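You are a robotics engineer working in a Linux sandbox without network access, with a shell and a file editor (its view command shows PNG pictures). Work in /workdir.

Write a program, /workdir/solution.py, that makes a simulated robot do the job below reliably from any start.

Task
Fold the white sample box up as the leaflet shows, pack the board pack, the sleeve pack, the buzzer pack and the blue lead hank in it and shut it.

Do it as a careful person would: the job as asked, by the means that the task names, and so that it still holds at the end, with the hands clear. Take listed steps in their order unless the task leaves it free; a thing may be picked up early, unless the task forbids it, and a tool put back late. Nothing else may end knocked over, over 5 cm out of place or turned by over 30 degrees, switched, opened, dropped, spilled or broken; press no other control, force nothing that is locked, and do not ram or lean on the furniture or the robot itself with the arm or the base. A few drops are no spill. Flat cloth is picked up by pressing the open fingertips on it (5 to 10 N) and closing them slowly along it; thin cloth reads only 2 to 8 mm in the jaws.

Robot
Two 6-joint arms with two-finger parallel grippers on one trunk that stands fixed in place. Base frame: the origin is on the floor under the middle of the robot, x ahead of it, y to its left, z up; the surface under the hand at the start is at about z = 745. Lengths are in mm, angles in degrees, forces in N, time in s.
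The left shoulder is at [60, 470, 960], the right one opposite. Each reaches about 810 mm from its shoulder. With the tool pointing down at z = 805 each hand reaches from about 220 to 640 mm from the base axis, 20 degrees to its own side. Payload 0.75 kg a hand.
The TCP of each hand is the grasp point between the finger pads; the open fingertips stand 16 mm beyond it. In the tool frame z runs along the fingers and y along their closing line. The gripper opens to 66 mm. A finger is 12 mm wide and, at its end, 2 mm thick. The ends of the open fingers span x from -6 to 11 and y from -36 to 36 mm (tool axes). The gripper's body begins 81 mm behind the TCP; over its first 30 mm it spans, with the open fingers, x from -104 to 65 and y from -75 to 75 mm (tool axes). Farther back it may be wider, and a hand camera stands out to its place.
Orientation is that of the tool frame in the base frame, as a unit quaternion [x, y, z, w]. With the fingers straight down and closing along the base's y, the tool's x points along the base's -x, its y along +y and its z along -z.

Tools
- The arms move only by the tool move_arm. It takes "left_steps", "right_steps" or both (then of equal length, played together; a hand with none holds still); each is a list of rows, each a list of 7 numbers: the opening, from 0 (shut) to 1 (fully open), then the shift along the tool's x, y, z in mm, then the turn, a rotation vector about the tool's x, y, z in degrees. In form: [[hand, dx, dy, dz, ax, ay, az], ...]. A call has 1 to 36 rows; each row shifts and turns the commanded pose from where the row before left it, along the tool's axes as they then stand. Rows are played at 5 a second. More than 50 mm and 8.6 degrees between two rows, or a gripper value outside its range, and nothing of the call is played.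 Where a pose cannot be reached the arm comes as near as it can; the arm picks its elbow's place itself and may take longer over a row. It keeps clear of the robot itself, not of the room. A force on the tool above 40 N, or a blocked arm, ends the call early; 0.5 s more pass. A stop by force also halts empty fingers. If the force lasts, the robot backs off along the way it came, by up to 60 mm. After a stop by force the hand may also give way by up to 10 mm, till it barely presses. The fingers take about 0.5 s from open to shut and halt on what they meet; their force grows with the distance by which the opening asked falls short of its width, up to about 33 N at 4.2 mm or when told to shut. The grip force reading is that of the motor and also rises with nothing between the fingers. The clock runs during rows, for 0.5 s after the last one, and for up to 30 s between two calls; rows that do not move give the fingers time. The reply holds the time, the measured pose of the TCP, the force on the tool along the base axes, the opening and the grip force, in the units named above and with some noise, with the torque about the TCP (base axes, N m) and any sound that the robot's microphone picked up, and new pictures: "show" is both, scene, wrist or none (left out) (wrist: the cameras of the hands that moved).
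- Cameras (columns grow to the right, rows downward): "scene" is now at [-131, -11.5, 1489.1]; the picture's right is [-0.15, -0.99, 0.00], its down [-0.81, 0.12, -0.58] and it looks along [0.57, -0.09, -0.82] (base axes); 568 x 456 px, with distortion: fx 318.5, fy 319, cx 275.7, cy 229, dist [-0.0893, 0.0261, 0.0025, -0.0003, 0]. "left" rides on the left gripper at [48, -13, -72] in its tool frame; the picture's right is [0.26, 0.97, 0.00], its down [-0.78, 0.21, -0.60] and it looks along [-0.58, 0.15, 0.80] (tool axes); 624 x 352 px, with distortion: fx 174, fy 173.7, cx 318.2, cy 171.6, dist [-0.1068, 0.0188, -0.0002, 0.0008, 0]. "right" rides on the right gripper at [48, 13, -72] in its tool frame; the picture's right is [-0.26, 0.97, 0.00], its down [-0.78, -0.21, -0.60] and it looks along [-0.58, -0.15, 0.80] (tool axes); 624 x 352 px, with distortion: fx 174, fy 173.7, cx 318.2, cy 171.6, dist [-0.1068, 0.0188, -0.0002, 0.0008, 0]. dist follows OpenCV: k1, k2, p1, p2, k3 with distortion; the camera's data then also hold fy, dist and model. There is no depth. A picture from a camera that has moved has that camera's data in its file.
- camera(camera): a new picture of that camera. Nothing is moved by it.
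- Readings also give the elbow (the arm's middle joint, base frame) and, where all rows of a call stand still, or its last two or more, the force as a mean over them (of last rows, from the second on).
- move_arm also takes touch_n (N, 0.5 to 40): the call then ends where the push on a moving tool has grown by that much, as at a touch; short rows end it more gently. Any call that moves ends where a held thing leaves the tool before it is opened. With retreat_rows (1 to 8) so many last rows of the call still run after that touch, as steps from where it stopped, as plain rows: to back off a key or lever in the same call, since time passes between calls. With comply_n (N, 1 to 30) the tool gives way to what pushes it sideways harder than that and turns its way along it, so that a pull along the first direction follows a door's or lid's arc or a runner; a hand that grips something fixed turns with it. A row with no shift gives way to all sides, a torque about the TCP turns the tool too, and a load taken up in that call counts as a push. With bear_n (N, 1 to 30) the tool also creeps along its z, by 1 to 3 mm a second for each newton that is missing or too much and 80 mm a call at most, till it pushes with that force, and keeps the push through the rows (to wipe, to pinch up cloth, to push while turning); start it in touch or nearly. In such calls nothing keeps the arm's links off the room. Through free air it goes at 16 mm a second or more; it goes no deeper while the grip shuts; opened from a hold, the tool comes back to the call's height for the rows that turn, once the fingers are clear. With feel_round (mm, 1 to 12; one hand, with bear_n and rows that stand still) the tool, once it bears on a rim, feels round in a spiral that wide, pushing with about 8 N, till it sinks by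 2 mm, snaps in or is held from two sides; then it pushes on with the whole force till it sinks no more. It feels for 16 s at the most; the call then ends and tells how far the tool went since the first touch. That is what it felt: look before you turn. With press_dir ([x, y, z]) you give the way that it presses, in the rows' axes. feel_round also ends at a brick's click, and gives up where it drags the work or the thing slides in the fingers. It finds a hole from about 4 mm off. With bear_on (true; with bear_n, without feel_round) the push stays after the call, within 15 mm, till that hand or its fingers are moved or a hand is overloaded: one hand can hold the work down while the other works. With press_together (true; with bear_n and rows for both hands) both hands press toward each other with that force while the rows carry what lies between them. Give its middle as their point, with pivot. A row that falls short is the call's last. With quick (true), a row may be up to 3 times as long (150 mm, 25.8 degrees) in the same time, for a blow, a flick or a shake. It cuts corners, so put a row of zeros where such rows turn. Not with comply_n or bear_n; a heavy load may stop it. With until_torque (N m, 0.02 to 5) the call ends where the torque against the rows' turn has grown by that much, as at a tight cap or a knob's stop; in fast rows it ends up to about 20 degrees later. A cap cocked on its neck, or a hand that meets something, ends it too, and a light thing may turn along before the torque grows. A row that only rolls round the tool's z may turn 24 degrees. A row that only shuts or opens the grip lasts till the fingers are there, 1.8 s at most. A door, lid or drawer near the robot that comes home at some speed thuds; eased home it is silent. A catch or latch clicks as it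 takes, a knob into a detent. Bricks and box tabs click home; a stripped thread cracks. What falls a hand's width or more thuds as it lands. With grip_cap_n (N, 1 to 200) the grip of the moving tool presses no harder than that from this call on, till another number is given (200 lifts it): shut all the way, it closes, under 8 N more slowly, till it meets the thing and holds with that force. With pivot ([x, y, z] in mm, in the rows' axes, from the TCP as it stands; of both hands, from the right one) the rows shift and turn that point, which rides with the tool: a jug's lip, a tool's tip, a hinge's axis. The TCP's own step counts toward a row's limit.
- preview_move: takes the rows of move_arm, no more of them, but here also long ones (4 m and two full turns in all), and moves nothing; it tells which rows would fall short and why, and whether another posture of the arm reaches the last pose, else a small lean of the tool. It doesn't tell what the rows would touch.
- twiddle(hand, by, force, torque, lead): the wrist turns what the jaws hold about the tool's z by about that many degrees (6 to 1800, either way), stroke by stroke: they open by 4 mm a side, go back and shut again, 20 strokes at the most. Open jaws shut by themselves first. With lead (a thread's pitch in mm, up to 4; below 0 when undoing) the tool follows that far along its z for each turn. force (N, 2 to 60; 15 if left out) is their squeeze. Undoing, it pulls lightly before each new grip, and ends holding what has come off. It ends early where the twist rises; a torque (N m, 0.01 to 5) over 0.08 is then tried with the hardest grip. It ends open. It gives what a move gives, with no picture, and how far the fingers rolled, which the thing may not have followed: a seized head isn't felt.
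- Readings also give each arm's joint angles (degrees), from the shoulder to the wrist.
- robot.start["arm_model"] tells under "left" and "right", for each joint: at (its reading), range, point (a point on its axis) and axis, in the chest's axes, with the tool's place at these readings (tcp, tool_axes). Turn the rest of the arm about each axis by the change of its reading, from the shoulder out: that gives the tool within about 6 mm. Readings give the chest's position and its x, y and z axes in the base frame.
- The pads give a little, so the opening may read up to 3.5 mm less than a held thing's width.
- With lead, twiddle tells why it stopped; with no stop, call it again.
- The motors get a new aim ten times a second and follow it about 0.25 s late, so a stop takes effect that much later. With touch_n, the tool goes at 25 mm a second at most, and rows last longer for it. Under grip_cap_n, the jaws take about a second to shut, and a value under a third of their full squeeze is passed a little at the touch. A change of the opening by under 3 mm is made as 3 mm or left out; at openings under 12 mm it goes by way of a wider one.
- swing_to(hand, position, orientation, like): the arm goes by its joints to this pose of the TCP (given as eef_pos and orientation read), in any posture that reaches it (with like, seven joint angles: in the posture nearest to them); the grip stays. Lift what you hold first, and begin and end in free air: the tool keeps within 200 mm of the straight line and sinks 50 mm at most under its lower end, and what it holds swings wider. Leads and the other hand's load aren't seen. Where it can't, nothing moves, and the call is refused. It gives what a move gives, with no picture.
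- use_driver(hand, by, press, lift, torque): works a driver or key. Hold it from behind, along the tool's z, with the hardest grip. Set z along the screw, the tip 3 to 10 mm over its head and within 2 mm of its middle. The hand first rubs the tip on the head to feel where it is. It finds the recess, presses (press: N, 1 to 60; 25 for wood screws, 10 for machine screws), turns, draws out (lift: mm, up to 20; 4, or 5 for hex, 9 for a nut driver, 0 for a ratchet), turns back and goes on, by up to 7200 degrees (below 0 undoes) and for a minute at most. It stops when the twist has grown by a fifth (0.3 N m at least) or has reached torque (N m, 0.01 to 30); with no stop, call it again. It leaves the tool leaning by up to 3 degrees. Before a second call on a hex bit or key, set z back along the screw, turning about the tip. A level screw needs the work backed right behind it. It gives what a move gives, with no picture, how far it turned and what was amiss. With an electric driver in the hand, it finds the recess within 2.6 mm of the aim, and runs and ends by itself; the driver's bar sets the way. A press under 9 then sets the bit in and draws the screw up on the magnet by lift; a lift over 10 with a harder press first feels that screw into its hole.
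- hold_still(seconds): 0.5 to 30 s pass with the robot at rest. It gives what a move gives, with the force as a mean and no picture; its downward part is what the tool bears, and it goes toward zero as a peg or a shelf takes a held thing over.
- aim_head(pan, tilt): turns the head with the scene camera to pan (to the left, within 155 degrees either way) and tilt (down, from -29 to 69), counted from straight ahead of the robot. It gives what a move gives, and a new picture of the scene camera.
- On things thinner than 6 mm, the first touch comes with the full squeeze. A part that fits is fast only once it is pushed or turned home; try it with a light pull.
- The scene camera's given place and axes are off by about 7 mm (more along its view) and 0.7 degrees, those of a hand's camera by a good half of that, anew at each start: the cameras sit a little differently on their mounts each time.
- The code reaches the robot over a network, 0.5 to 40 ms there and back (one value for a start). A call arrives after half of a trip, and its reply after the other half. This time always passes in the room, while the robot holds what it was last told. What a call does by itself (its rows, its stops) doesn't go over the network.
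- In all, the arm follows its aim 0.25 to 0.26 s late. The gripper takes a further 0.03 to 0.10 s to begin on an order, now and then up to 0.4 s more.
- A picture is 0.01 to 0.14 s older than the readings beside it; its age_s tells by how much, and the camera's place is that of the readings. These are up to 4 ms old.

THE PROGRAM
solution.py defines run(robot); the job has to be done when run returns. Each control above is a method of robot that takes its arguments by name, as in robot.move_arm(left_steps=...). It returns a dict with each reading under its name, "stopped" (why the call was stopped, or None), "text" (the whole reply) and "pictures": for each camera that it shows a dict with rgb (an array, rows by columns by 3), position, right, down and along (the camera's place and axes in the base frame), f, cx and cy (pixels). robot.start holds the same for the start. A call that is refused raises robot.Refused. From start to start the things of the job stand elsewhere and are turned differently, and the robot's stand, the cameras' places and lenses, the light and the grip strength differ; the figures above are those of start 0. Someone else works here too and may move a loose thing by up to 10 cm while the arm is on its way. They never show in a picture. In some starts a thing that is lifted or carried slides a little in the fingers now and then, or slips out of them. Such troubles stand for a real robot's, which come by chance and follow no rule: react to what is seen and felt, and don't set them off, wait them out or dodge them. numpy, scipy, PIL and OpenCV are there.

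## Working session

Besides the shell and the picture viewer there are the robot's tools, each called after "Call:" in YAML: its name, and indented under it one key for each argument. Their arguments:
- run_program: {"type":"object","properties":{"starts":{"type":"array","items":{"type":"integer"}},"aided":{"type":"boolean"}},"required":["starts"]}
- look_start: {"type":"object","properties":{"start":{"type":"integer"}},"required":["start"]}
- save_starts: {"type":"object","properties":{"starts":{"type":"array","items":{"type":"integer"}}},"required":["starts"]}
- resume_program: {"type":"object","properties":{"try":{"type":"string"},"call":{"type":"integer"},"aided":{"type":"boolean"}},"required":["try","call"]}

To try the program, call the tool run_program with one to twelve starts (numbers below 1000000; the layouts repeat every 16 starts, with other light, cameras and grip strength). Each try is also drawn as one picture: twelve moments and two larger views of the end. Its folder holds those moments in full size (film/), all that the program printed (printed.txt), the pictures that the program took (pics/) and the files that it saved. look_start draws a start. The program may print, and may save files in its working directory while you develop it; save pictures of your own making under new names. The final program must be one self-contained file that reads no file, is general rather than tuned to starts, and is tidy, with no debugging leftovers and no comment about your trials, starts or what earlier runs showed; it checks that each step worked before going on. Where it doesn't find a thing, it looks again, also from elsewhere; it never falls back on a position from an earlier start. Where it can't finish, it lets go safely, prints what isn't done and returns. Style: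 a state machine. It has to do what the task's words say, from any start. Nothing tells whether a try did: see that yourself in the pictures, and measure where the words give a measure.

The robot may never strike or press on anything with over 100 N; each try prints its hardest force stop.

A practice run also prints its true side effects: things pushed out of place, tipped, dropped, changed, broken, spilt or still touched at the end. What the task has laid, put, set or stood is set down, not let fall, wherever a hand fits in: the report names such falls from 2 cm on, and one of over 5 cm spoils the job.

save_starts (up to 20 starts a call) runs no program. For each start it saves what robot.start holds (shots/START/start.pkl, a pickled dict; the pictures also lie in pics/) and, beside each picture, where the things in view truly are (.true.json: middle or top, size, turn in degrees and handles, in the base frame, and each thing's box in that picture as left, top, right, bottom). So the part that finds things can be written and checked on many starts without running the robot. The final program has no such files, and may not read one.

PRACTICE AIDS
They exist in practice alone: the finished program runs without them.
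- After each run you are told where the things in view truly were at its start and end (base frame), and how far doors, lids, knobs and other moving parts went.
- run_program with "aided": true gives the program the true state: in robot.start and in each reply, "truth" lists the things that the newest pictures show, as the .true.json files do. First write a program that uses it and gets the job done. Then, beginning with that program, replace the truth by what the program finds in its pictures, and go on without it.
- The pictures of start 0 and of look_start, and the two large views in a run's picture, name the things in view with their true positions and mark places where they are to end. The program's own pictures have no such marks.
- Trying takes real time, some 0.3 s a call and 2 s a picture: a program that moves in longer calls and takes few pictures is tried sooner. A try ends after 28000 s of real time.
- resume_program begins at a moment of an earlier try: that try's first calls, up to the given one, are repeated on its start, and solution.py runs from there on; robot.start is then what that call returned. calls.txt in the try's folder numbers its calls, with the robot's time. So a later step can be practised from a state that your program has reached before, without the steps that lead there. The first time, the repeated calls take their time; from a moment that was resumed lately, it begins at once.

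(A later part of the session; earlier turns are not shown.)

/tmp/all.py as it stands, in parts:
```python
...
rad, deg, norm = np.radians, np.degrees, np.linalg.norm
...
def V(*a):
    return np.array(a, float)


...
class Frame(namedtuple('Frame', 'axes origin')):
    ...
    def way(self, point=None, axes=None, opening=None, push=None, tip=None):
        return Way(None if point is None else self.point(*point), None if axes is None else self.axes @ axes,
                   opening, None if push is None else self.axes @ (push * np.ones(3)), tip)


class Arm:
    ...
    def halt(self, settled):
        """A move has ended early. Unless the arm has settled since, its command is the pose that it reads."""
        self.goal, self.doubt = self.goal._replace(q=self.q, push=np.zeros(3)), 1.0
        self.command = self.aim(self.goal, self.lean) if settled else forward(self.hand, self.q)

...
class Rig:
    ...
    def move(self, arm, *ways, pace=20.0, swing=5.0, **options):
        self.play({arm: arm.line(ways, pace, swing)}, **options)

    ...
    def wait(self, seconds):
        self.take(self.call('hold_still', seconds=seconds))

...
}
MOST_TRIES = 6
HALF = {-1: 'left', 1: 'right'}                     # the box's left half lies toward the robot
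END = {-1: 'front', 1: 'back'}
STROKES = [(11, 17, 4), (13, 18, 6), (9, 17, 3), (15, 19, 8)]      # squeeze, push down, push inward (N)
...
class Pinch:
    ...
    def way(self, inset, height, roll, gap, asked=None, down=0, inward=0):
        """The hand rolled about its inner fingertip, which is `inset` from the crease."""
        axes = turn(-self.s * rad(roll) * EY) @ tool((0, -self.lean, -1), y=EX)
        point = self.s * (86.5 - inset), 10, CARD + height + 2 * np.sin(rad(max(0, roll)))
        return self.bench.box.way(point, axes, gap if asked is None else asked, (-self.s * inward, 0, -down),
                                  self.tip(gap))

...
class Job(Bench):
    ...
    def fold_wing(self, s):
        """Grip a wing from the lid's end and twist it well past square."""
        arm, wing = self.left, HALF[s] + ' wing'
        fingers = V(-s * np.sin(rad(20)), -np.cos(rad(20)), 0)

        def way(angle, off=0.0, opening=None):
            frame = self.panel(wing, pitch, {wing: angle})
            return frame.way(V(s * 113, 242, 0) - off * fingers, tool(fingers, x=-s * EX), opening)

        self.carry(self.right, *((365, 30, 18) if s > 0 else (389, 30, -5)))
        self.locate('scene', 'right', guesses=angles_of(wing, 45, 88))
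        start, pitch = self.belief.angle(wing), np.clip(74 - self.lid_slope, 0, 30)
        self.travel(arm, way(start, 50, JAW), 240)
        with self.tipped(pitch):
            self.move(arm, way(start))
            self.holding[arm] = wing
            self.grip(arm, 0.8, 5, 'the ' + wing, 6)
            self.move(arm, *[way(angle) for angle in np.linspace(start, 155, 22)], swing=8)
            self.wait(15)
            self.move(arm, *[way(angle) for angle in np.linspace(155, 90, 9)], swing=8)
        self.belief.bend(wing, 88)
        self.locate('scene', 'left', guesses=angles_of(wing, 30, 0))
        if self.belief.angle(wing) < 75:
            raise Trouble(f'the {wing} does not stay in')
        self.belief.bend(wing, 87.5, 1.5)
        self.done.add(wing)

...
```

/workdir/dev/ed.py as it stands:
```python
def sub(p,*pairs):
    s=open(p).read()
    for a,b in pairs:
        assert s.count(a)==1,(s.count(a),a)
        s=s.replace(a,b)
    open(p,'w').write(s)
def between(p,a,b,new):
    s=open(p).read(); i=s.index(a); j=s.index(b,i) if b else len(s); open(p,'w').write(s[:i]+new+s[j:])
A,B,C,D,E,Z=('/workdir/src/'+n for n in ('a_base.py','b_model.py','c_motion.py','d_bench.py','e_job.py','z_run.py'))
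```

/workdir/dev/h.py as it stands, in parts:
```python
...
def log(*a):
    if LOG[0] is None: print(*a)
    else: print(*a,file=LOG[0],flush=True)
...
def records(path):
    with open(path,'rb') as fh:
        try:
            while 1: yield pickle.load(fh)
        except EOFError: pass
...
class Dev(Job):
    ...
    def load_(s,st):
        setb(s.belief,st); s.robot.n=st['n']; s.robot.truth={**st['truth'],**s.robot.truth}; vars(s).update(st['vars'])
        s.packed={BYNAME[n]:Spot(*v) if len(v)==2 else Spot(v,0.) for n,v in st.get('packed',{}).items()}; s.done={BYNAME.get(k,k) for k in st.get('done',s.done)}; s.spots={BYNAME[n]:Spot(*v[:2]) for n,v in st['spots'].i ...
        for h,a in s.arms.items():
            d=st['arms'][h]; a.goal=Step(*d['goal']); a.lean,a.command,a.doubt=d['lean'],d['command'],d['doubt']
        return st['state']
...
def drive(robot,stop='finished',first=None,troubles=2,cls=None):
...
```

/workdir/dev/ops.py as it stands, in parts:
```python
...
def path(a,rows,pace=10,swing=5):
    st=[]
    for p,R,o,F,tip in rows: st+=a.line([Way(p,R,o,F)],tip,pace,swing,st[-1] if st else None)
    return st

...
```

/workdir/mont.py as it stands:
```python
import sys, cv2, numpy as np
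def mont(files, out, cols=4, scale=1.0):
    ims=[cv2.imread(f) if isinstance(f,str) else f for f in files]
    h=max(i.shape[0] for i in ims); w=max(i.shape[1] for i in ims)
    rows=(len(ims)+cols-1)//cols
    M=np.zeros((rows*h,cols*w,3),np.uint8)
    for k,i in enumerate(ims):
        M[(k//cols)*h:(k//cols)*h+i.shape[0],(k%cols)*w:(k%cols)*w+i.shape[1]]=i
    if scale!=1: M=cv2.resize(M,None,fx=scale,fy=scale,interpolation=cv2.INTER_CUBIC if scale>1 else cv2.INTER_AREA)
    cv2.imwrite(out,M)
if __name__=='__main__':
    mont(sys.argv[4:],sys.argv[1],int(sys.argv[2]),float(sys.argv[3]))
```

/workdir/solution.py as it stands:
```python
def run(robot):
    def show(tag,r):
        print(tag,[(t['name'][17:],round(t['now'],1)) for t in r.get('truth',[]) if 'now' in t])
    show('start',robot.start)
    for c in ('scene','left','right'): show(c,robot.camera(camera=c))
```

```bash
cd /workdir && ls runs/080_start9000 && cat src/c_motion.py && sed -n 1,117p src/a_base.py | grep -n "CARD\|JAW\|TIP"
```

```text
calls.txt
film
film.png
pics
printed.txt
solution.py

# ---------------------------------------------------------------- moving the soft arms

TCP, TIP, JAW = V(0, 0, 0), V(0, 0, 16), 66.0
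SAG = rad([0, .114, .101, .124, .327, 0])           # per N m of weight
PLAY = rad([.156, .467, .183, .136, .203, .167])    # by which friction holds a joint back
PLAY_LOADED = rad([0, .08, .069, .175, .021, 0])    # more of it, per N m of load
STIFFNESS = V(70, 265, 227, 78, 37, 10)             # N m / rad

# A way puts the point `tip` of the tool at `point`; what it leaves out stays as it was.
Way = namedtuple('Way', 'point axes opening push tip', defaults=(None,) * 5)
Step = namedtuple('Step', 'q opening push tip')


def dwell(rows, **change):
    return [Way(**change)] + [Way()] * (rows - 1)


class Frame(namedtuple('Frame', 'axes origin')):
    """A frame in which ways are laid out."""

    def point(self, *local):
        return self.origin + self.axes @ V(*local)

    def local(self, point):
        return (point - self.origin) @ self.axes

    def way(self, point=None, axes=None, opening=None, push=None, tip=None):
        return Way(None if point is None else self.point(*point), None if axes is None else self.axes @ axes,
                   opening, None if push is None else self.axes @ (push * np.ones(3)), tip)


class Arm:
    """An arm's state, and the rows that take it along a way in spite of its sag and friction."""

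    def __init__(self, hand, belief, reply):
        self.hand, self.belief = hand, belief
        self.read(reply)
        self.goal = Step(self.q, JAW, np.zeros(3), TIP)
        self.lean, self.command, self.doubt = np.zeros(6), self.aim(self.goal, 0), 1.0

    def read(self, reply):
        self.q = read_joints(reply, self.hand)
        self.opening = reply[self.hand + '_opening']

    def pose(self, q, tip=TIP):
        p, R = forward(self.hand, q + self.belief[self.hand + ' joints'])
        return p + R @ tip, R

    def where(self, tip=TIP):
        return self.pose(self.q, tip)[0]

    def lag(self):
        """From where the working point is to where it should be."""
        return self.pose(self.goal.q, self.goal.tip)[0] - self.where(self.goal.tip)

    def solve(self, point, axes, tip=TIP, near=None):
        """The joint readings that put `tip` at a point, or None."""
        error = self.belief[self.hand + ' joints']
        q = inverse(self.hand, point - axes @ tip, axes, near)
        return None if q is None or (q - error < LOW).any() or (q - error > HIGH).any() else q - error

    def reaches(self, point, axes, tip=TIP):
        q = self.solve(point, axes, tip)
        return q is not None and q[2] > rad(28) and q[1] < rad(66) and np.abs(q[3:]).max() < rad(165)

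    def eased(self, point, axes, tip=TIP):
        """The axes, leant away from the shoulder as little as brings the point within easy reach."""
        across = unit(np.cross(point - shoulder(self.hand), EZ))
        for lean in rad(np.arange(0, 80, 3)):
            if self.reaches(point, turn(across * lean) @ axes, tip):
                return turn(across * lean) @ axes
        raise Trouble(f'the {self.hand} arm does not reach {np.round(point)}')

    def withdrawn(self, distance):
        """The way back along the fingers, leant if the arm would not reach otherwise."""
        p, R = self.pose(self.goal.q)
        point = p - distance * R[:, 2]
        return Way(point, self.eased(point, R) if self.solve(point, R, TIP, self.goal.q) is None else R)

    def give(self, step):
        """How far the joints yield under a step's push."""
        p, R, points, axes = chain(self.hand, step.q)
        return np.cross(axes, p + R @ step.tip - points) @ step.push * 1e-3 / STIFFNESS

    def aim(self, step, lean):
        """The pose to command so that the arm comes to rest at a step, pushing as it says."""
        _, R, points, axes = chain(self.hand, step.q)
        weight = np.zeros(6)
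        for mass, centre, n in ((1.0, (points[0] + points[2]) / 2, 2), (0.9, (points[2] + points[3]) / 2, 4),
                                (0.9, points[3] + R[:, 2] * 90, 6)):
            weight[:n] += 9.81e-3 * mass * (np.cross(centre - points[:n], -EZ) * axes[:n]).sum(1)
        give = self.give(step)
        friction = PLAY + PLAY_LOADED * np.abs(weight - give * STIFFNESS)
        return forward(self.hand, step.q - SAG * weight + friction * lean + give)

    def rows(self, steps):
        rows = []
        for step in steps:
            self.lean = np.clip(self.lean + (step.q - self.goal.q + 0.4 * self.give(step)) / rad(0.06), -1, 1)
            self.goal = step
            (p0, R0), (p1, R1) = self.command, self.aim(step, self.lean)
            shift, twist = R0.T @ (p1 - p0), rotvec(R0.T @ R1)
            k = min(1, 49.5 / (norm(shift) + 1e-9), rad(8.5) / (norm(twist) + 1e-9))
            rows.append(np.r_[np.clip(step.opening / JAW, 0, 1), k * shift, deg(k * twist)].tolist())
            self.command = p0 + R0 @ shift * k, R0 @ turn(twist * k)
        return rows

    def learn(self, gain):
        """At rest in free air: infer from where the arm is what command it is following."""
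        (p0, R0), (p1, R1) = self.command, self.aim(self.goal._replace(q=self.q), self.lean)
        self.command = p0 + gain * (p1 - p0), R0 @ turn(gain * rotvec(R0.T @ R1))

    def halt(self, settled):
        """A move has ended early. Unless the arm has settled since, its command is the pose that it reads."""
        self.goal, self.doubt = self.goal._replace(q=self.q, push=np.zeros(3)), 1.0
        self.command = self.aim(self.goal, self.lean) if settled else forward(self.hand, self.q)

    def line(self, ways, pace=20.0, swing=5.0, start=None):
        """Steps along straight lines through the ways, of at most `pace` mm and `swing` degrees."""
        last, steps = start or self.goal, []
        for way in ways:
            tip = way.tip if way.tip is not None else last.tip if way.point is None else TIP
            p, R = self.pose(last.q, tip)
            point = p if way.point is None else way.point
            twist = np.zeros(3) if way.axes is None else rotvec(R.T @ way.axes)
            opening = last.opening if way.opening is None else way.opening
            push, before = last.push if way.push is None else way.push * np.ones(3), last.push
            n = int(max(1, np.ceil(norm(point - p) / pace - 0.01), np.ceil(deg(norm(twist)) / swing - 0.01)))
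            for k in np.arange(1, n + 1) / n:
                q = last.q if way.point is None else self.solve(p + (point - p) * k, R @ turn(twist * k), tip, last.q)
                if q is None or np.abs(q - last.q).max() > rad(40):
                    raise Trouble(f'the {self.hand} arm does not reach {np.round(point)}')
                last = Step(q, opening, before + (push - before) * k, tip)
                steps.append(last)
        return steps

    def follows(self, ways):
        """Whether the arm can go through the ways once it is at the first."""
        q = self.solve(ways[0].point, ways[0].axes)
        with contextlib.suppress(Trouble):
            return q is not None and bool(self.line(ways, start=self.goal._replace(q=q)))
        return False

    def swing(self, q, opening, last, floor):
        """Steps straight through joint space, raised wherever the fingertips would pass under `floor`."""
        poses = [self.pose(last.q + (q - last.q) * k) for k in np.linspace(0, 1, 13)]
        need = [max(norm(b[0] - a[0]) / 36, deg(norm(rotvec(a[1].T @ b[1]))) / 7.2) for a, b in zip(poses, poses[1:])]
        n = int(max(1, np.ceil(12 * max(need)), np.ceil(np.abs(q - last.q).max() / rad(10))))
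        floor, steps = min(floor, poses[0][0][2], poses[-1][0][2]), []
        for k in np.arange(1, n + 1) / n:
            between = last.q + (q - last.q) * k
            p, R = self.pose(between)
            raised = self.solve(p + EZ * max(0, floor - p[2]), R, TIP, between)
            steps.append(Step(between if raised is None else raised, opening, np.zeros(3), TIP))
        return steps

    def route(self, way, height):
        """Steps up to a height over the table, across, and down to a way."""
        tip, steps = TIP if way.tip is None else way.tip, []
        p, R = self.pose(self.goal.q)
        if p[2] < TABLE + height - 5:
            up = V(*p[:2], TABLE + height)
            steps = self.line([Way(up, self.eased(up, R), push=0)])
        last, top = ([self.goal] + steps)[-1], V(*way.point[:2], max(way.point[2], TABLE + height))
        q = self.solve(top, self.eased(top, way.axes, tip), tip)
        steps += self.swing(q, last.opening if way.opening is None else way.opening, last, TABLE + height)
        return steps + self.line([way], start=steps[-1])


class Rig:
    """Both arms and the cameras."""

    def __init__(self, robot):
        self.robot, self.belief = robot, Belief()
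        self.arms = {hand: Arm(hand, self.belief, robot.start) for hand in SIDE}
        self.left, self.right = self.arms.values()
        self.heard = ''

    def call(self, control, **arguments):
        try:
            reply = getattr(self.robot, control)(**arguments)
        except self.robot.Refused as refusal:
            raise Trouble(f'{control} was refused: {refusal}') from None
        self.heard += str(reply.get('heard') or '')
        return reply

    def take(self, reply):
        for arm in self.arms.values():
            arm.read(reply)
        return reply

    def play(self, plans, free=False, **options):
        """Play steps, given for one arm or both; `free` says that they end touching nothing."""
        n = max(map(len, plans.values()))
        plans = {arm: [steps[(i * len(steps) - 1) // n] for i in range(1, n + 1)] for arm, steps in plans.items()}
        for i in range(0, n, 36):
            rows = {arm.hand + '_steps': arm.rows(steps[i:i + 36]) for arm, steps in plans.items()}
            reply = self.take(self.call('move_arm', **rows, **options))
            stopped, short = reply['stopped'], [reply[key] for key in reply if 'out of reach' in key]
            if stopped or short:
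                for arm in self.arms.values() if stopped else plans:
                    arm.halt(settled=not stopped or (arm in plans and 'force' in stopped))
                raise Trouble(f'a move ended early: {stopped or short[0]}')
        for arm in plans if free else ():
            arm.learn(arm.doubt)
            arm.doubt = max(0.3, arm.doubt / (1 + arm.doubt))

    def move(self, arm, *ways, pace=20.0, swing=5.0, **options):
        self.play({arm: arm.line(ways, pace, swing)}, **options)

    def travel(self, arm, way, height=80, **options):
        self.play({arm: arm.route(way, height)}, free=True, **options)

    def park(self, *arms, height=110):
        """Take arms out of the head camera's view of the table."""
        self.play({arm: arm.route(Way(V(290, 430 * SIDE[arm.hand], 960), DOWN, JAW), height) for arm in arms},
                  free=True, grip_cap_n=200)

    def wait(self, seconds):
        self.take(self.call('hold_still', seconds=seconds))

    def look(self, name, aim=None):
        """A new picture; with `aim`, the head is first turned to that pan and tilt."""
        reply = self.call('camera', camera=name) if aim is None else self.call('aim_head', pan=aim[0], tilt=aim[1])
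        return View(name, reply['pictures'][name], self.arms[name].q if name in self.arms else None)
```

```bash
cd /workdir && sed -n 1,60p src/b_model.py
```

```text
# ---------------------------------------------------------------- the box

CARD = 3.0


def both_halves(half):
    half = np.array(half, float)
    return np.r_[half, half[::-1] * [-1, 1]]


def make_panels():
    """name: (parent, point of the crease, its axis, outline), on the flat blank.

    The blank's origin is the middle of its floor, its x points to the right side, its y to the lid.
    """
    panels = {
        'floor': (None, None, None, both_halves([(86.5, -79), (86.5, 79)])),
        'front': ('floor', (0, -79), -EX, both_halves([(86.7, -130.2), (86.7, -79)])),
        'top': ('front', (0, -130.2), -EX, both_halves([(84.2, -136.9), (84.2, -130.2)])),
        'inner': ('top', (0, -136.9), -EX, both_halves(
            [(30, -187.5), (31, -190.5), (64, -190.5), (65, -187.5), (81.5, -187.5), (84.2, -136.9)])),
        'back': ('floor', (0, 79), EX, both_halves([(86.7, 79), (86.7, 130.2)])),
        'lid': ('back', (0, 130.2), EX, both_halves([(82, 130.2), (82, 278.2)])),
        'flap': ('lid', (0, 278.2), EX, both_halves([(77, 278.2), (66, 320.4)])),
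    }
    side = np.array([(86.5, -75.8), (138, -75.8), (138, 75.8), (86.5, 75.8)])
    wing = np.array([(82, 136.3), (91, 138.3), (99, 143.4), (107, 152), (116, 165.5), (125, 183), (125, 254.8),
                     (82, 271.5)])
    for s, name in ((1, 'right'), (-1, 'left')):
        panels[name + ' side'] = ('floor', (86.5 * s, 0), -s * EY, (side * [s, 1])[::s])
        for e, end, far in ((1, 'back', 134.3), (-1, 'front', 136.6)):
            ear = np.array([(90, 75.8), (136, 75.8), (136, far - 20.3), (126, far), (90, far)])
            panels[f'{name} {end} ear'] = (name + ' side', (0, 75.8 * e), e * EX, (ear * [s, e])[::s * e])
        panels[name + ' wing'] = ('lid', (82 * s, 0), -s * EY, (wing * [s, 1])[::s])
    return panels


PANELS = make_panels()
NUMBER = {name: k for k, name in enumerate(PANELS)}
CREASES = list(PANELS)[1:]


def outline_points(step=4.0):
    """Points along all panels' outlines: panel number, place, and the way the outline runs there."""
    rows = []
    for k, panel in enumerate(PANELS.values()):
        for a, b in zip(panel[3], np.roll(panel[3], -1, 0)):
            n = max(1, int(norm(b - a) / step))
            rows += [(k, *(a + (b - a) * (i + 0.5) / n), *unit(b - a), norm(b - a)) for i in range(n)]
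    rows = np.array(rows)
    zero = np.zeros(len(rows))
    return rows[:, 0].astype(int), np.c_[rows[:, 1:3], zero], np.c_[rows[:, 3:5], zero], rows[:, 5] > 6


def blank_map():
    """The flat blank in cells of half a millimetre, each with its panel's number or -1."""
    cells = np.full((1100, 600), -1, np.int16)
    for k, panel in enumerate(PANELS.values()):
        cv2.fillPoly(cells, [np.round(2 * (panel[3] + BLANK_ORIGIN)).astype(np.int32)], k)
```

```bash
cd /workdir && cat > dev/stub_borrow.py <<'E'
import sys; sys.path.insert(0,'/workdir/dev')
from h import *
WATCH[:]=['left side','right side','back','lid','flap','left wing','right wing']
class B(Dev):
    def restore(s):
        st=[x for x in records('/workdir/runs/081_start9000/ck2.pkl') if x['state']=='shut'][0]
        tr=s.robot.truth; s.load_(st); s.robot.truth=tr; s.robot.n=297
        for a in s.arms.values(): a.halt(settled=True); a.goal=a.goal._replace(opening=a.opening)
        return 'shut'
def run(robot): drive(robot,troubles=3,cls=B)
E
cp dev/stub_borrow.py solution.py
```

```text
(no output)
```

Call:
resume_program:
  try: "080_start9000"
  call: 297
  aided: true

```text
start 9000: the program ran to its end; ended at 1099 s after 141 calls; force stops 3, the hardest at 40 N; side effects: none; picture: runs/084_start9000/film.png
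truly, at the start (base frame, mm): white sample box middle [457.0, 167.0, 746.0], turned -14.0 degrees; board pack middle [540.0, -96.0, 755.0], turned 174.0 degrees; white sample box inside top [458.0, 168.0, 748.0], turned -14.0 degrees; sleeve pack middle [389.0, -183.0, 754.0], turned -146.0 degrees; buzzer pack middle [385.0, -70.0, 754.0], turned 26.0 degrees; blue lead hank middle [543.0, -192.0, 755.0], turned 62.0 degrees; white sample box left front ear middle [323.0, 93.0, 746.0], turned to -0.0 degrees (shut 90.0, open 0.0); white sample box left side middle [348.0, 194.0, 746.0], turned to 0.0 degrees (shut 90.0, open 0.0); white sample box front wall middle [431.0, 65.0, 746.0], turned to -0.0 degrees (shut 90.0, open 0.0); white sample box wall top middle [424.0, 37.0, 746.0], turned to -0.0 degrees (shut 90.0, open 0.0); white sample box inner wall middle [417.0, 10.0, 746.0], turned to -0.0 degrees (shut 90.0, open 0.0); white sample box left back ear middle [375.0, 295.0, 746.0], turned to 0.0 degrees (shut 90.0, open 0.0); white sample box back wall middle [483.0, 268.0, 746.0], turned to -0.0 degrees (shut 90.0, open 0.0); white sample box right front ear middle [540.0, 37.0, 746.0], turned to -0.0 degrees (shut 90.0, open 0.0); white sample box right side middle [566.0, 139.0, 746.0], turned to 0.0 degrees (shut 90.0, open 0.0); white sample box left lid wing middle [410.0, 393.0, 746.0], turned to 0.0 degrees (shut 90.0, open 0.0)
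truly, at the end (base frame, mm): white sample box middle [396.0, -12.0, 746.0], turned -2.0 degrees; board pack middle [430.0, 16.0, 758.0], turned 177.0 degrees; white sample box inside top [396.0, -10.0, 748.0], turned -2.0 degrees; sleeve pack middle [357.0, 17.0, 757.0], turned 176.0 degrees; buzzer pack middle [430.0, -55.0, 757.0], turned -5.0 degrees; blue lead hank middle [357.0, -48.0, 758.0], turned -4.0 degrees; white sample box lid flap middle [401.0, 117.0, 939.0], turned to 72.4 degrees (shut 90.0, open 0.0); white sample box left lid wing middle [317.0, 103.0, 864.0], turned to 88.2 degrees (shut 90.0, open 0.0); white sample box lid middle [401.0, 119.0, 856.0], turned to 29.2 degrees (shut 90.0, open 0.0); white sample box wall top middle [393.0, -88.0, 798.0], turned to 85.9 degrees (shut 90.0, open 0.0); white sample box right lid wing middle [486.0, 98.0, 864.0], turned to 76.7 degrees (shut 90.0, open 0.0); white sample box front wall middle [393.0, -91.0, 772.0], turned to 89.5 degrees (shut 90.0, open 0.0); white sample box inner wall middle [394.0, -84.0, 773.0], turned to 93.3 degrees (shut 90.0, open 0.0); white sample box left back ear middle [341.0, 68.0, 772.0], turned to 86.3 degrees (shut 90.0, open 0.0); white sample box back wall middle [399.0, 85.0, 765.0], turned to 47.6 degrees (shut 90.0, open 0.0)
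truly, parts that move: white sample box left front ear turns from 90 (shut) to 0 (open) degrees: -0 at the start, -0 to -0 on the way, -0 at the end; white sample box left side turns from 90 (shut) to 0 (open) degrees: 0 at the start, 0 to 89.5 on the way, 89.3 at the end; white sample box front wall turns from 90 (shut) to 0 (open) degrees: -0 at the start, -0 to 90.5 on the way, 89.5 at the end; white sample box wall top turns from 90 (shut) to 0 (open) degrees: -0 at the start, -0 to 91.2 on the way, 85.9 at the end; white sample box inner wall turns from 90 (shut) to 0 (open) degrees: -0 at the start, -0 to 93.3 on the way, 93.3 at the end; white sample box left back ear turns from 90 (shut) to 0 (open) degrees: 0 at the start, 0 to 103.3 on the way, 86.3 at the end; white sample box back wall turns from 90 (shut) to 0 (open) degrees: -0 at the start, -0 to 91 on the way, 47.6 at the end; white sample box right front ear turns from 90 (shut) to 0 (open) degrees: -0 at the start, -0 to -0 on the way, -0 at the end
TROUBLE in shut call 305: a move ended early: stopped in row 22 (left hand): the force on the tool passed its limit at 40 N (the readings are from after the stop); the commanded pose is now the measured one [1727, 824, 818]
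TROUBLE in shut call 380: a move ended early: stopped in row 22 (left hand): the force on the tool passed its limit at 40 N (the readings are from after the stop); the commanded pose is now the measured one [1727, 824, 818]
TROUBLE in shut call 427: a move ended early: stopped in row 22 (left hand): the force on the tool passed its limit at 40 N (the readings are from after the stop); the commanded pose is now the measured one [1727, 824, 818]
ended at shut t 1099 calls 438 real 196
```

```bash
cd /workdir && cut -c1-200 runs/084*/log.txt | head -80
```

```text
[298] bring:1333 SEE scene (205, 3) [378.8 -15.5  -0.4] err [ 0.2 -2.7 -0. ] bw=29/31 flap=53/54 rs=90/91 rbe=86/88 rw=87/86 ls=87/90 lbe=87/85
[299] shut:1720 r [  -3.  -115.1   68.5] lag [3.  5.1 6.5] o 0.0 F 15 ls=90 rs=91 bw=31 flap=54 lw=88 rw?=86
[300] shut:1720 SEE right (77, 1) [372.7 -17.6  -0.2] err [-5.9 -4.8  0.1] bw=29/31 flap=53/54 rs=90/91 rbe=86/88 rw=87/86 ls=87/90 lbe=87/85 lw=87/88
[301] shut:1721 r [ -0.8 -83.9  38.6] lag [ 0.8  1.9 -0.6] o 0.0 F 14 ls=90 rs=91 bw=31 lid=26 flap?=54 lw=88 rw?=86
[302] shut:1722 SEE scene (198, 3) [377.5 -16.3  -0.4] err [-1.1 -3.5 -0.1] bw=28/31 lid=29/26 flap=53/54 rs=89/91 rbe=86/88 rw=87/86 ls=87/90 lbe=87/85 lw=87/88
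[303] shut:1725 l [  1.  288.2  72.7] lag [-1.   0.4 -4.1] o 65.7 F 11 ls=90 rs=91 bw?=31 lid=26 flap=54 lw=88 rw=86
[304] shut:1726 l [  0.1 171.1  36.5] lag [-0.1  0.2  1.6] o 65.7 F 12 ls?=90 rs?=91 bw=31 lid=26 flap=54 lw=88 rw=86
[305] shut:1727 l [14.8 62.1 70. ] lag [0. 0. 0.] o 65.7 F 7 ls?=90 rs?=91 bw=90 lid=41 flap=54 lw=88 rw=81
TROUBLE in shut call 305: a move ended early: stopped in row 22 (left hand): the force on the tool passed its limit at 40 N (the readings are from after the stop); the commanded pose is now the measur
[306] step:1778 peek [377.5 -16.3  -0.4] err [-15.2  10.7   2.8] bw=28/90 lid=29/41 flap=53/54 rs=89/91 rbe=86/90 rw=87/81 ls=87/90 lbe=87/90 lw=87/88
[307] step:1778 peek [377.5 -16.3  -0.4] err [-15.2  10.7   2.8] bw=28/90 lid=29/41 flap=53/54 rs=89/91 rbe=86/90 rw=87/81 ls=87/90 lbe=87/90 lw=87/88
[308] step:1778 peek [377.5 -16.3  -0.4] err [-15.2  10.7   2.8] bw=28/90 lid=29/41 flap=53/54 rs=89/91 rbe=86/90 rw=87/81 ls=87/90 lbe=87/90 lw=87/88
[309] let_go:1765 r [  9.6 -96.9  36.5] lag [-3.6  3.5  0.6] o 19.4 F 14 ls?=90 rs?=91 bw=90 lid=40 flap=54 lw=88 rw=81
[310] let_go:1765 l [18.4 65.5 69.9] lag [-3.7 -3.4  0.1] o 65.4 F 5 ls?=90 rs?=91 bw=90 lid=40 flap=54 lw=88 rw=81
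[311] let_go:1768 l [ 12.6  96.1 111.5] lag [ 0.6 -0.8 -4.1] o 65.7 F 16 ls?=90 rs?=91 bw=69 lid=39 flap=54 lw=88 rw=81
[312] park:831 l [-90.7 446.  214.9] lag [-0.2 -0.4  0.2] o 65.7 F 7 ls=90 rs=89 bw=45 lid=29 flap?=54 lw=88 rw?=81
[313] let_go:1768 r [   6.  -125.    76.4] lag [-1.1 -3.5 -3.7] o 20.1 F 17 ls=90 rs=89 bw=45 lid?=29 flap?=54 lw=88 rw=81
[314] park:831 r [ -81.5 -416.7  213. ] lag [-2.8  2.3  2.1] o 65.7 F 8 ls?=90 rs?=89 bw=45 lid=29 flap=54 lw=88 rw=81
[315] step:1781 SEE scene (189, 1) [394.  -20.3  -2.4] err [-0.  -4.3 -0.2] bw=41/45 lid=33/29 flap=53/54 rs=90/89 rbe=86/88 rw=86/81 ls=87/90 lbe=87/86 lw=88/88
== shut: call 316 t=758
[317] bring:1333 SEE scene (187, 1) [394.3 -20.1  -2.3] err [ 0.3 -4.1 -0.1] bw=41/45 lid=33/29 flap=52/54 rs=89/89 rbe=86/88 rw=86/81 ls=87/90 lbe=87/86 lw=88/88
[318] shut:1720 r [   0.6 -110.1   77.6] lag [-0.6  0.1 -2.6] o 0.0 F 15 ls=90 rs=89 bw=45 lid?=29 flap?=54 lw=88 rw=81
[319] shut:1720 SEE right (67, 2) [389.1 -21.   -1.9] err [-4.7 -5.   0.2] bw=41/45 lid=33/29 flap=52/54 rs=90/89 rbe=86/88 rw=86/81 ls=87/90 lbe=87/86 lw=88/88
[320] shut:1721 r [ -1.3 -83.   38.5] lag [ 1.3  1.  -0.5] o 0.0 F 13 ls=90 rs=89 bw=45 lid=29 flap?=54 lw=88 rw?=81
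[321] shut:1722 SEE scene (193, 1) [392.9 -20.1  -2.3] err [-0.9 -4.1 -0.3] bw=42/45 lid=32/29 flap=52/54 rs=89/89 rbe=86/88 rw=86/81 ls=87/90 lbe=87/86 lw=88/88
[322] shut:1725 l [ -2.2 270.1  86.9] lag [ 2.2 -0.5 -1.7] o 65.7 F 12 ls=90 rs=89 bw?=45 lid=29 flap=54 lw=88 rw?=81
[323] shut:1726 l [ -0.9 152.1  54.4] lag [0.9 0.1 0.3] o 65.7 F 14 ls=90 rs?=89 bw=45 lid=29 flap?=54 lw=88 rw=81
[324] shut:1727 l [12.8 62.8 69.7] lag [-12.8  -7.6 -14.9] o 65.7 F 38 ls?=90 rs?=89 bw=91 lid=40 flap=54 lw=88 rw=80
[325] shut:1731 r [  9.2 -77.3 123.4] lag [ -9.2   6.8 -22.9] o 63.1 F 17 ls?=90 rs?=89 bw=78 lid=50 flap=129 lw=88 rw=80
[326] shut:1733 l [ 0.7 78.4 44.4] lag [-0.7 -1.4  1.6] o 0.0 F 15 ls=89 rs?=89 bw=52 lid=33 flap?=129 lw=88 rw=80
[327] shut:1735 r [ -2.1 -43.1  93.2] lag [ 2.1 -1.9  0.3] o 43.7 F 20 ls=89 rs?=89 bw=53 lid=32 flap?=129 lw=88 rw=80
[328] shut:1738 r [ -5.  -46.3  72.6] lag [ 5.  -3.7 -1.1] o 40.7 F 7 ls=89 rs?=89 bw=53 lid=32 flap?=129 lw=88 rw=80
[329] shut:1739 r [ -2.2 -67.1  55.7] lag [2.2 2.1 1.3] o 46.7 F 21 ls=89 rs=89 bw=53 lid=32 flap?=129 lw=88 rw?=80
[331] shut:1742 l [  1.4 140.1  69.8] lag [-1.4 -0.1  0.2] o 0.0 F 15 ls=89 rs=89 bw=48 lid=29 flap?=129 lw=88 rw=80
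[332] shut:1743 r [   1.  -100.9  119.7] lag [-1.   0.9  0.3] o 46.7 F 22 ls?=89 rs?=89 bw=48 lid=29 flap=68 lw=88 rw=80
== inspect: call 333 t=821
[334] park:831 l [-122.4  445.3  217.3] lag [ 1.3  0.3 -2.1] o 66.1 F 12 ls=89 rs?=89 bw?=48 lid=29 flap=68 lw=88 rw=80
[334] park:831 r [ -86.4 -414.1  215.5] lag [ 0.2  0.3 -0.4] o 65.7 F 13 ls=89 rs?=89 bw?=48 lid=29 flap=68 lw=88 rw=80
[336] inspect:1751 SEE scene (159, 10) [404.7 -51.1  -1. ] err [-0.6  1.9  0.8] bw=49/48 lid=28/29 flap=88/68 rs=89/89 rbe=86/88 rw=86/80 ls=87/89 lbe=87/86 lw=88/88
== shut: call 337 t=838
[338] bring:1333 SEE scene (175, 3) [405.6 -55.3  -1.3] err [ 0.2 -2.4  0.6] bw=48/48 lid=29/29 flap=88/68 rs=89/89 rbe=86/88 rw=86/80 ls=88/89 lbe=87/86 lw=88/88
[339] hold_front:1312 r [ -1.2 -76.8  81.5] lag [1.2 1.1 0. ] o 39.5 F 15 ls=89 rs=89 bw=48 lid=29 flap?=68 lw=88 rw?=80
[340] hold_front:1312 SEE right (44, 0) [402.3 -56.2  -1.1] err [-2.9 -3.4  0.4] bw=48/48 lid=29/29 flap=88/68 rs=89/89 rbe=86/88 rw=86/80 ls=88/89 lbe=87/86 lw=88/88
[341] hold_front:1313 r [  0.6 -75.   23.8] lag [-0.6 -0.7 -2.3] o 39.5 F 7 ls=89 rs=89 bw=48 lid=29 flap?=68 lw=88 rw?=80
[342] hold_front:1314 r [  0.8 -75.   23.3] lag [-0.8 -0.7 -1.8] o 8.4 F 9 ls=89 rs=89 bw=47 lid=29 flap?=68 lw=88 rw?=80
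[343] carry:945 r [-21.8 -30.7  24. ] lag [-1.9  0.7 -2.5] o 8.4 F 18 ls=89 rs=89 bw=47 lid=29 flap?=68 lw=88 rw?=80
[344] bring:1337 SEE scene (169, 3) [381.4 -10.6  -0.8] err [-1.2 -1.8  0.3] bw=48/47 lid=28/29 flap=88/68 rs=89/89 rbe=86/88 rw=86/80 ls=88/89 lbe=87/86 lw=88/88
[345] release:1329 r [-12.7 -74.4  77. ] lag [-0.5 -0.9 -1.6] o 30.4 F 12 ls=89 rs=89 bw=47 lid=29 flap?=68 lw=88 rw?=80
[346] shut:1720 r [  -0.7 -109.7   74.8] lag [ 0.7 -0.3  0.2] o 0.0 F 15 ls=89 rs=89 bw=47 lid?=29 flap?=68 lw=88 rw=80
[347] shut:1720 SEE right (71, 2) [377.5 -13.3  -0.6] err [-5.1 -5.1  0.5] bw=48/47 lid=29/29 flap=88/68 rs=89/89 rbe=86/88 rw=85/80 ls=88/89 lbe=87/86 lw=88/88
[348] shut:1721 r [ -1.5 -83.2  38.9] lag [ 1.5  1.2 -0.9] o 0.0 F 13 ls=89 rs=89 bw=47 lid=29 flap?=68 lw=88 rw=80
[349] shut:1722 SEE scene (182, 2) [381.2 -11.8  -0.8] err [-1.4 -3.6  0.2] bw=46/47 lid=29/29 flap=88/68 rs=89/89 rbe=86/88 rw=85/80 ls=88/89 lbe=87/86 lw=88/88
[350] shut:1725 l [ -1.8 265.3  87.3] lag [ 1.8 -0.4  1. ] o 66.1 F 12 ls=89 rs=89 bw?=47 lid=29 flap=68 lw=88 rw?=80
[351] shut:1726 l [ -1.5 149.1  55.8] lag [ 1.5 -1.6  1.9] o 66.1 F 12 ls=89 rs?=89 bw=47 lid=29 flap?=68 lw=88 rw=80
[352] shut:1727 l [11.9 62.7 68.4] lag [-11.9  -7.5 -13.6] o 65.7 F 39 ls?=89 rs?=89 bw=91 lid=40 flap=68 lw=88 rw=78
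[353] shut:1731 r [  9.  -75.3 136.7] lag [ -9.    4.8 -36.2] o 62.7 F 29 ls?=89 rs?=89 bw=90 lid=42 flap=129 lw=88 rw=78
[354] shut:1733 l [-0.4 79.5 44.2] lag [ 0.4 -2.5  1.8] o 0.0 F 16 ls=89 rs?=89 bw=55 lid=31 flap?=129 lw=88 rw=78
[355] shut:1735 r [ -2.4 -43.3  93.2] lag [ 2.4 -1.7  0.3] o 43.7 F 19 ls=89 rs?=89 bw=55 lid=31 flap?=129 lw=88 rw=78
[356] shut:1738 r [ -4.3 -46.2  72.5] lag [ 4.3 -3.8 -1. ] o 40.7 F 7 ls=89 rs?=89 bw=55 lid=31 flap?=129 lw=88 rw=78
[357] shut:1739 r [ -1.4 -66.   55.9] lag [1.4 1.  1.1] o 46.7 F 21 ls=89 rs=89 bw=55 lid=31 flap?=129 lw=88 rw?=78
[359] shut:1742 l [  0.2 140.3  69.1] lag [-0.2 -0.3  0.9] o 0.0 F 15 ls=89 rs=89 bw=48 lid=30 flap?=129 lw=88 rw=78
[360] shut:1743 r [  -1.5 -101.5  118.4] lag [1.5 1.5 1.6] o 46.7 F 22 ls?=89 rs?=89 bw=48 lid=30 flap=71 lw=88 rw=78
== inspect: call 361 t=911
[362] park:831 l [-97.8 439.5 214.4] lag [0.1 0.8 0.8] o 65.7 F 12 ls=89 rs?=89 bw=48 lid=30 flap=71 lw=88 rw=78
[362] park:831 r [ -83.8 -418.5  214.7] lag [-1.2 -1.1  0.4] o 65.7 F 13 ls=89 rs?=89 bw=48 lid=30 flap=71 lw=88 rw=78
[364] inspect:1751 SEE scene (176, 5) [393.9 -41.5   0.9] err [-1.3  1.5  0.2] bw=50/48 lid=28/30 flap=88/71 rs=89/89 rbe=86/87 rw=85/78 ls=88/89 lbe=87/86 lw=88/88
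== shut: call 365 t=928
[366] bring:1333 SEE scene (182, 3) [395.1 -43.8   1. ] err [-0.1 -0.8  0.3] bw=50/48 lid=28/30 flap=88/71 rs=89/89 rbe=86/87 rw=85/78 ls=88/89 lbe=87/86 lw=88/88
[367] hold_front:1312 r [ -1.1 -77.2  82.7] lag [ 1.1  1.5 -1.2] o 39.9 F 12 ls=89 rs=89 bw=48 lid=30 flap?=71 lw=88 rw?=78
[368] hold_front:1312 SEE right (46, 1) [392.4 -46.3   1.1] err [-2.8 -3.3  0.4] bw=50/48 lid=28/30 flap=88/71 rs=89/89 rbe=86/87 rw=85/78 ls=88/89 lbe=87/86 lw=88/88
[369] hold_front:1313 r [ -1.  -75.7  23. ] lag [ 1.   0.  -1.5] o 39.9 F 6 ls=89 rs=89 bw=48 lid=30 flap?=71 lw=88 rw?=78
[370] hold_front:1314 r [ -0.8 -76.3  22.1] lag [ 0.8  0.6 -0.6] o 8.4 F 10 ls=89 rs=89 bw=48 lid=29 flap?=71 lw=88 rw?=78
[371] carry:945 r [-14.9 -40.1  22.8] lag [-0.2  1.1 -1.3] o 8.4 F 19 ls=89 rs=89 bw=47 lid=29 flap?=71 lw=88 rw?=78
[372] bring:1337 SEE scene (165, 3) [381.  -10.5  -0.4] err [-1.2 -1.5  0.3] bw=49/47 lid=27/29 flap=88/71 rs=89/89 rbe=86/87 rw=85/78 ls=88/89 lbe=87/86 lw=87/88
[373] release:1329 r [-12.2 -75.1  75.9] lag [-1.1 -0.2 -0.4] o 30.4 F 12 ls=89 rs=89 bw=47 lid=29 flap?=71 lw=88 rw?=78
[374] shut:1720 r [   0.9 -111.1   75.6] lag [-0.9  1.1 -0.6] o 0.0 F 14 ls=89 rs=89 bw=47 lid?=29 flap?=71 lw=88 rw=78
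[375] shut:1720 SEE right (71, 2) [377.1 -13.8  -0.3] err [-5.1 -4.8  0.4] bw=49/47 lid=28/29 flap=88/71 rs=89/89 rbe=86/87 rw=84/78 ls=88/89 lbe=87/86 lw=87/88
[376] shut:1721 r [ -1.  -83.3  37.6] lag [1.  1.3 0.4] o 0.0 F 14 ls=89 rs=89 bw=47 lid=29 flap?=71 lw=88 rw=78
[377] shut:1722 SEE scene (178, 1) [380.7 -13.4  -0.5] err [-1.5 -4.4  0.2] bw=46/47 lid=29/29 flap=88/71 rs=89/89 rbe=86/87 rw=84/78 ls=88/89 lbe=87/86 lw=88/88
[378] shut:1725 l [ -2.  265.7  87.1] lag [ 2.  -0.5  1. ] o 65.7 F 12 ls=89 rs=89 bw?=47 lid=29 flap=71 lw=88 rw?=78
```

```bash
cd /workdir && python3 - <<'E'
import sys; sys.path.insert(0,'dev')
from ed import *
sub(E,("""np.linspace(start, 155, 22)], swing=8)
            self.wait(15)
            self.move(arm, *[way(angle) for angle in np.linspace(155, 90, 9)], swing=8)""","""np.linspace(start, WING[0], 23)], swing=8)
            self.wait(WING[1])
            self.move(arm, *[way(angle) for angle in np.linspace(WING[0], 94, 10)], swing=8)"""),
("fingers = V(-s * np.sin(rad(20)), -np.cos(rad(20)), 0)","fingers = V(-s * np.sin(rad(WING[2])), -np.cos(rad(WING[2])), 0)"),
("MOST_TRIES = 6\n","MOST_TRIES = 6\nWING = [155, 15, 20]\n"))
E
cat > solution.py <<'E'
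import sys; sys.path.insert(0,'/workdir/dev')
from h import *
WATCH[:]=['back','lid','flap','left wing','right wing']
WING[:]=163,15,20
def run(robot): drive(robot,troubles=1,stop='flap')
E
```

```text
(no output)
```

Call:
resume_program:
  try: "081_start9000"
  call: 230
  aided: true

```text
start 9000: the program ran to its end; ended at 654 s after 25 calls; force stops 0; side effects: kit box front is still touched; kit box inner is still touched; picture: runs/085_start9000/film.png
truly, at the start (base frame, mm): white sample box middle [457.0, 167.0, 746.0], turned -14.0 degrees; board pack middle [540.0, -96.0, 755.0], turned 174.0 degrees; white sample box inside top [458.0, 168.0, 748.0], turned -14.0 degrees; sleeve pack middle [389.0, -183.0, 754.0], turned -146.0 degrees; buzzer pack middle [385.0, -70.0, 754.0], turned 26.0 degrees; blue lead hank middle [543.0, -192.0, 755.0], turned 62.0 degrees; white sample box left front ear middle [323.0, 93.0, 746.0], turned to -0.0 degrees (shut 90.0, open 0.0); white sample box left side middle [348.0, 194.0, 746.0], turned to 0.0 degrees (shut 90.0, open 0.0); white sample box front wall middle [431.0, 65.0, 746.0], turned to -0.0 degrees (shut 90.0, open 0.0); white sample box wall top middle [424.0, 37.0, 746.0], turned to -0.0 degrees (shut 90.0, open 0.0); white sample box inner wall middle [417.0, 10.0, 746.0], turned to -0.0 degrees (shut 90.0, open 0.0); white sample box left back ear middle [375.0, 295.0, 746.0], turned to 0.0 degrees (shut 90.0, open 0.0); white sample box back wall middle [483.0, 268.0, 746.0], turned to -0.0 degrees (shut 90.0, open 0.0); white sample box right front ear middle [540.0, 37.0, 746.0], turned to -0.0 degrees (shut 90.0, open 0.0); white sample box right side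 middle [566.0, 139.0, 746.0], turned to 0.0 degrees (shut 90.0, open 0.0); white sample box left lid wing middle [410.0, 393.0, 746.0], turned to 0.0 degrees (shut 90.0, open 0.0)
truly, at the end (base frame, mm): white sample box middle [390.0, 34.0, 748.0], turned -5.0 degrees; board pack middle [448.0, -299.0, 755.0], turned 179.0 degrees; white sample box inside top [390.0, 36.0, 749.0], turned -5.0 degrees; sleeve pack middle [389.0, -183.0, 754.0], turned -146.0 degrees; buzzer pack middle [352.0, -298.0, 754.0], turned -1.0 degrees; blue lead hank middle [543.0, -192.0, 755.0], turned 62.0 degrees; white sample box inner wall middle [385.0, -38.0, 775.0], turned to 102.9 degrees (shut 90.0, open 0.0); white sample box front wall middle [384.0, -44.0, 773.0], turned to 90.0 degrees (shut 90.0, open 0.0); white sample box wall top middle [385.0, -41.0, 799.0], turned to 77.5 degrees (shut 90.0, open 0.0); white sample box left front ear middle [327.0, -37.0, 774.0], turned to 89.6 degrees (shut 90.0, open 0.0); white sample box right front ear middle [442.0, -46.0, 772.0], turned to 89.6 degrees (shut 90.0, open 0.0); white sample box left side middle [304.0, 41.0, 774.0], turned to 89.6 degrees (shut 90.0, open 0.0); white sample box right side middle [477.0, 27.0, 772.0], turned to 89.8 degrees (shut 90.0, open 0.0); white sample box lid flap middle [408.0, 222.0, 933.0], turned to -1.1 degrees (shut 90.0, open 0.0); white sample box left lid wing middle [320.0, 173.0, 859.0], turned to 89.3 degrees (shut 90.0, open 0.0); white sample box left back ear middle [339.0, 117.0, 774.0], turned to 86.0 degrees (shut 90.0, open 0.0)
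truly, parts that move: white sample box left front ear turns from 90 (shut) to 0 (open) degrees: -0 at the start, -48.9 to 140.7 on the way, 89.6 at the end; white sample box left side turns from 90 (shut) to 0 (open) degrees: 0 at the start, 0 to 151.8 on the way, 89.6 at the end; white sample box front wall turns from 90 (shut) to 0 (open) degrees: -0 at the start, -2.7 to 90.4 on the way, 90 at the end; white sample box wall top turns from 90 (shut) to 0 (open) degrees: -0 at the start, -0.2 to 89.8 on the way, 77.5 at the end; white sample box inner wall turns from 90 (shut) to 0 (open) degrees: -0 at the start, -0 to 111.8 on the way, 102.9 at the end; white sample box left back ear turns from 90 (shut) to 0 (open) degrees: 0 at the start, -48.9 to 144.3 on the way, 86 at the end; white sample box back wall turns from 90 (shut) to 0 (open) degrees: -0 at the start, -0.7 to 1.1 on the way, 0 at the end; white sample box right front ear turns from 90 (shut) to 0 (open) degrees: -0 at the start, -40.5 to 148.9 on the way, 89.6 at the end
ended at flap t 654 calls 255 real 54
```

```bash
cd /workdir && cut -c1-200 runs/085*/log.txt | head -80
```

```text
[231] carry:945 r [ -1.9 -70.4  21.9] lag [-0.9  0.8 -0.3] o 8.4 F 14 bw?=35 lid?=29 flap=-1
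[232] fold_wing:1580 SEE scene (222, 3) [365.7  29.7  17.2] err [-1.  -0.9  0. ] bw=37/35 lid=27/29 rbe=87/88 rfe=87/90 rw=1/0 lbe=86/86 lfe=86/90
[233] fold_wing:1582 l [129.4 156.3 219.7] lag [ 0.7 -2.3  0.9] o 65.7 F 7 bw?=35 lid?=29 flap=-1
[234] tipped:1345 r [ -0.1 -80.6  21.3] lag [0.1 1.  0.7] o 8.4 F 21 bw?=35 lid?=29 flap=-1
[235] fold_wing:1584 l [113.4 142.6 176.3] lag [-0.4 -1.4 -0.9] o 65.7 F 7 bw?=35 lid=29 flap=-1
[236] fold_wing:1586 l [112.7 142.6 173.3] lag [ 0.3 -1.4  2.1] o 1.9 F 8 bw?=35 lid=29 flap=-1
[237] fold_wing:1587 l [ 58.1 137.3 178.3] lag [-5.7 -4.5 -0.5] o 4.6 F 15 bw?=35 lid=15 flap=-14 rw=148
[239] fold_wing:1589 l [ 81.1 111.9 183.6] lag [-1.2 -0.1  0.3] o 1.9 F 18 bw?=35 lid=28 flap=-2 rw=92
[240] release:1330 l [ 80.6 108.1 237.9] lag [-2.1 -0.   0.7] o 30.0 F 9 bw?=35 lid=28 flap=-2 rw=89
[241] tipped:1351 r [  1.1 -76.6  23. ] lag [-1.1  0.9 -1.5] o 8.4 F 19 bw?=35 lid?=28 flap=-2 rw=89
[242] fold_wing:1591 SEE scene (203, 1) [366.9  28.2  16.8] err [-1.1 -3.8 -0. ] bw=37/35 lid=27/28 rbe=87/88 rfe=87/90 rw=92/89 lbe=87/86 lfe=86/90
[243] carry:945 r [ -4.7 -72.7  22.6] lag [-1.1 -0.4 -1.1] o 8.4 F 17 bw?=35 lid=28 flap=-2 rw=89
[244] fold_wing:1580 SEE scene (175, 2) [388.7  32.1  -4.1] err [-0.9 -2.8 -0.1] bw=38/35 lid=27/28 rbe=87/88 rfe=87/90 rw=88/89 lbe=87/86 lfe=86/90 lw=1/0
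[245] fold_wing:1582 l [-130.2  155.1  216.8] lag [ 0.1 -0.3 -0.4] o 66.1 F 7 bw?=35 lid?=28 flap=-2 rw?=89
[246] tipped:1345 r [  0.7 -78.5  22.2] lag [-0.7 -0.6 -0.2] o 8.4 F 21 bw?=35 lid?=28 flap=-2 rw?=89
[247] fold_wing:1584 l [-112.6  143.4  171.8] lag [-0.4 -1.3 -0.6] o 66.1 F 6 bw?=35 lid=28 flap=-2 rw?=89
[248] fold_wing:1586 l [-111.8  143.6  170.2] lag [-1.2 -1.5  1. ] o 1.9 F 4 bw?=35 lid=28 flap=-2 rw?=89
[249] fold_wing:1587 l [-54.6 134.6 172. ] lag [ 2.2 -0.9  1.6] o 4.2 F 17 bw?=35 lid=20 flap=-14 lw=149 rw?=89
[251] fold_wing:1589 l [-78.6 113.2 179.4] lag [-1.3 -0.4  0.1] o 1.9 F 16 bw?=35 lid=28 flap=-1 lw=93 rw?=89
[252] release:1330 l [-77.6 109.5 233.8] lag [-0.9 -0.5  0.6] o 30.0 F 8 bw?=35 lid=28 flap=-1 lw=89 rw?=89
[253] tipped:1351 r [  0.8 -75.3  23.1] lag [-0.8 -0.4 -1.6] o 8.4 F 19 bw?=35 lid?=28 flap=-1 lw=89 rw?=89
[254] fold_wing:1591 SEE scene (180, 2) [391.7  32.9  -4.3] err [ 1.6 -1.2  0.3] bw=39/35 lid=26/28 rbe=87/88 rfe=87/90 rw=88/89 lbe=87/86 lfe=86/90 lw=91/89
== flap: call 255 t=654
```

```bash
cd /workdir && python3 - <<'E'
import sys; sys.path.insert(0,'dev')
from ed import *
sub(E,("V(s * 113, 242, 0)","V(s * WING[3], WING[4], 0)"),("WING = [155, 15, 20]","WING = [155, 15, 20, 113, 242]"),
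("            self.wait(WING[1])\n","            for _ in range(WING[1] // 15):\n                self.wait(15)\n"))
E
cat > solution.py <<'E'
import sys; sys.path.insert(0,'/workdir/dev')
from h import *
WATCH[:]=['back','lid','flap','left wing','right wing']
WING[:]=162,15,30,118,245
def run(robot): drive(robot,troubles=0,stop='flap')
E
cat > dev/wg.sh <<'E'
#!/bin/bash
grep -h "fold_wing\|TROUBLE" /workdir/runs/$1*/log.txt | sed 's/rbe=.*rfe=[0-9/]*//; s/lbe=.*lfe=[0-9/]*//' | cut -c1-170
E
chmod +x dev/wg.sh
```

```text
(no output)
```

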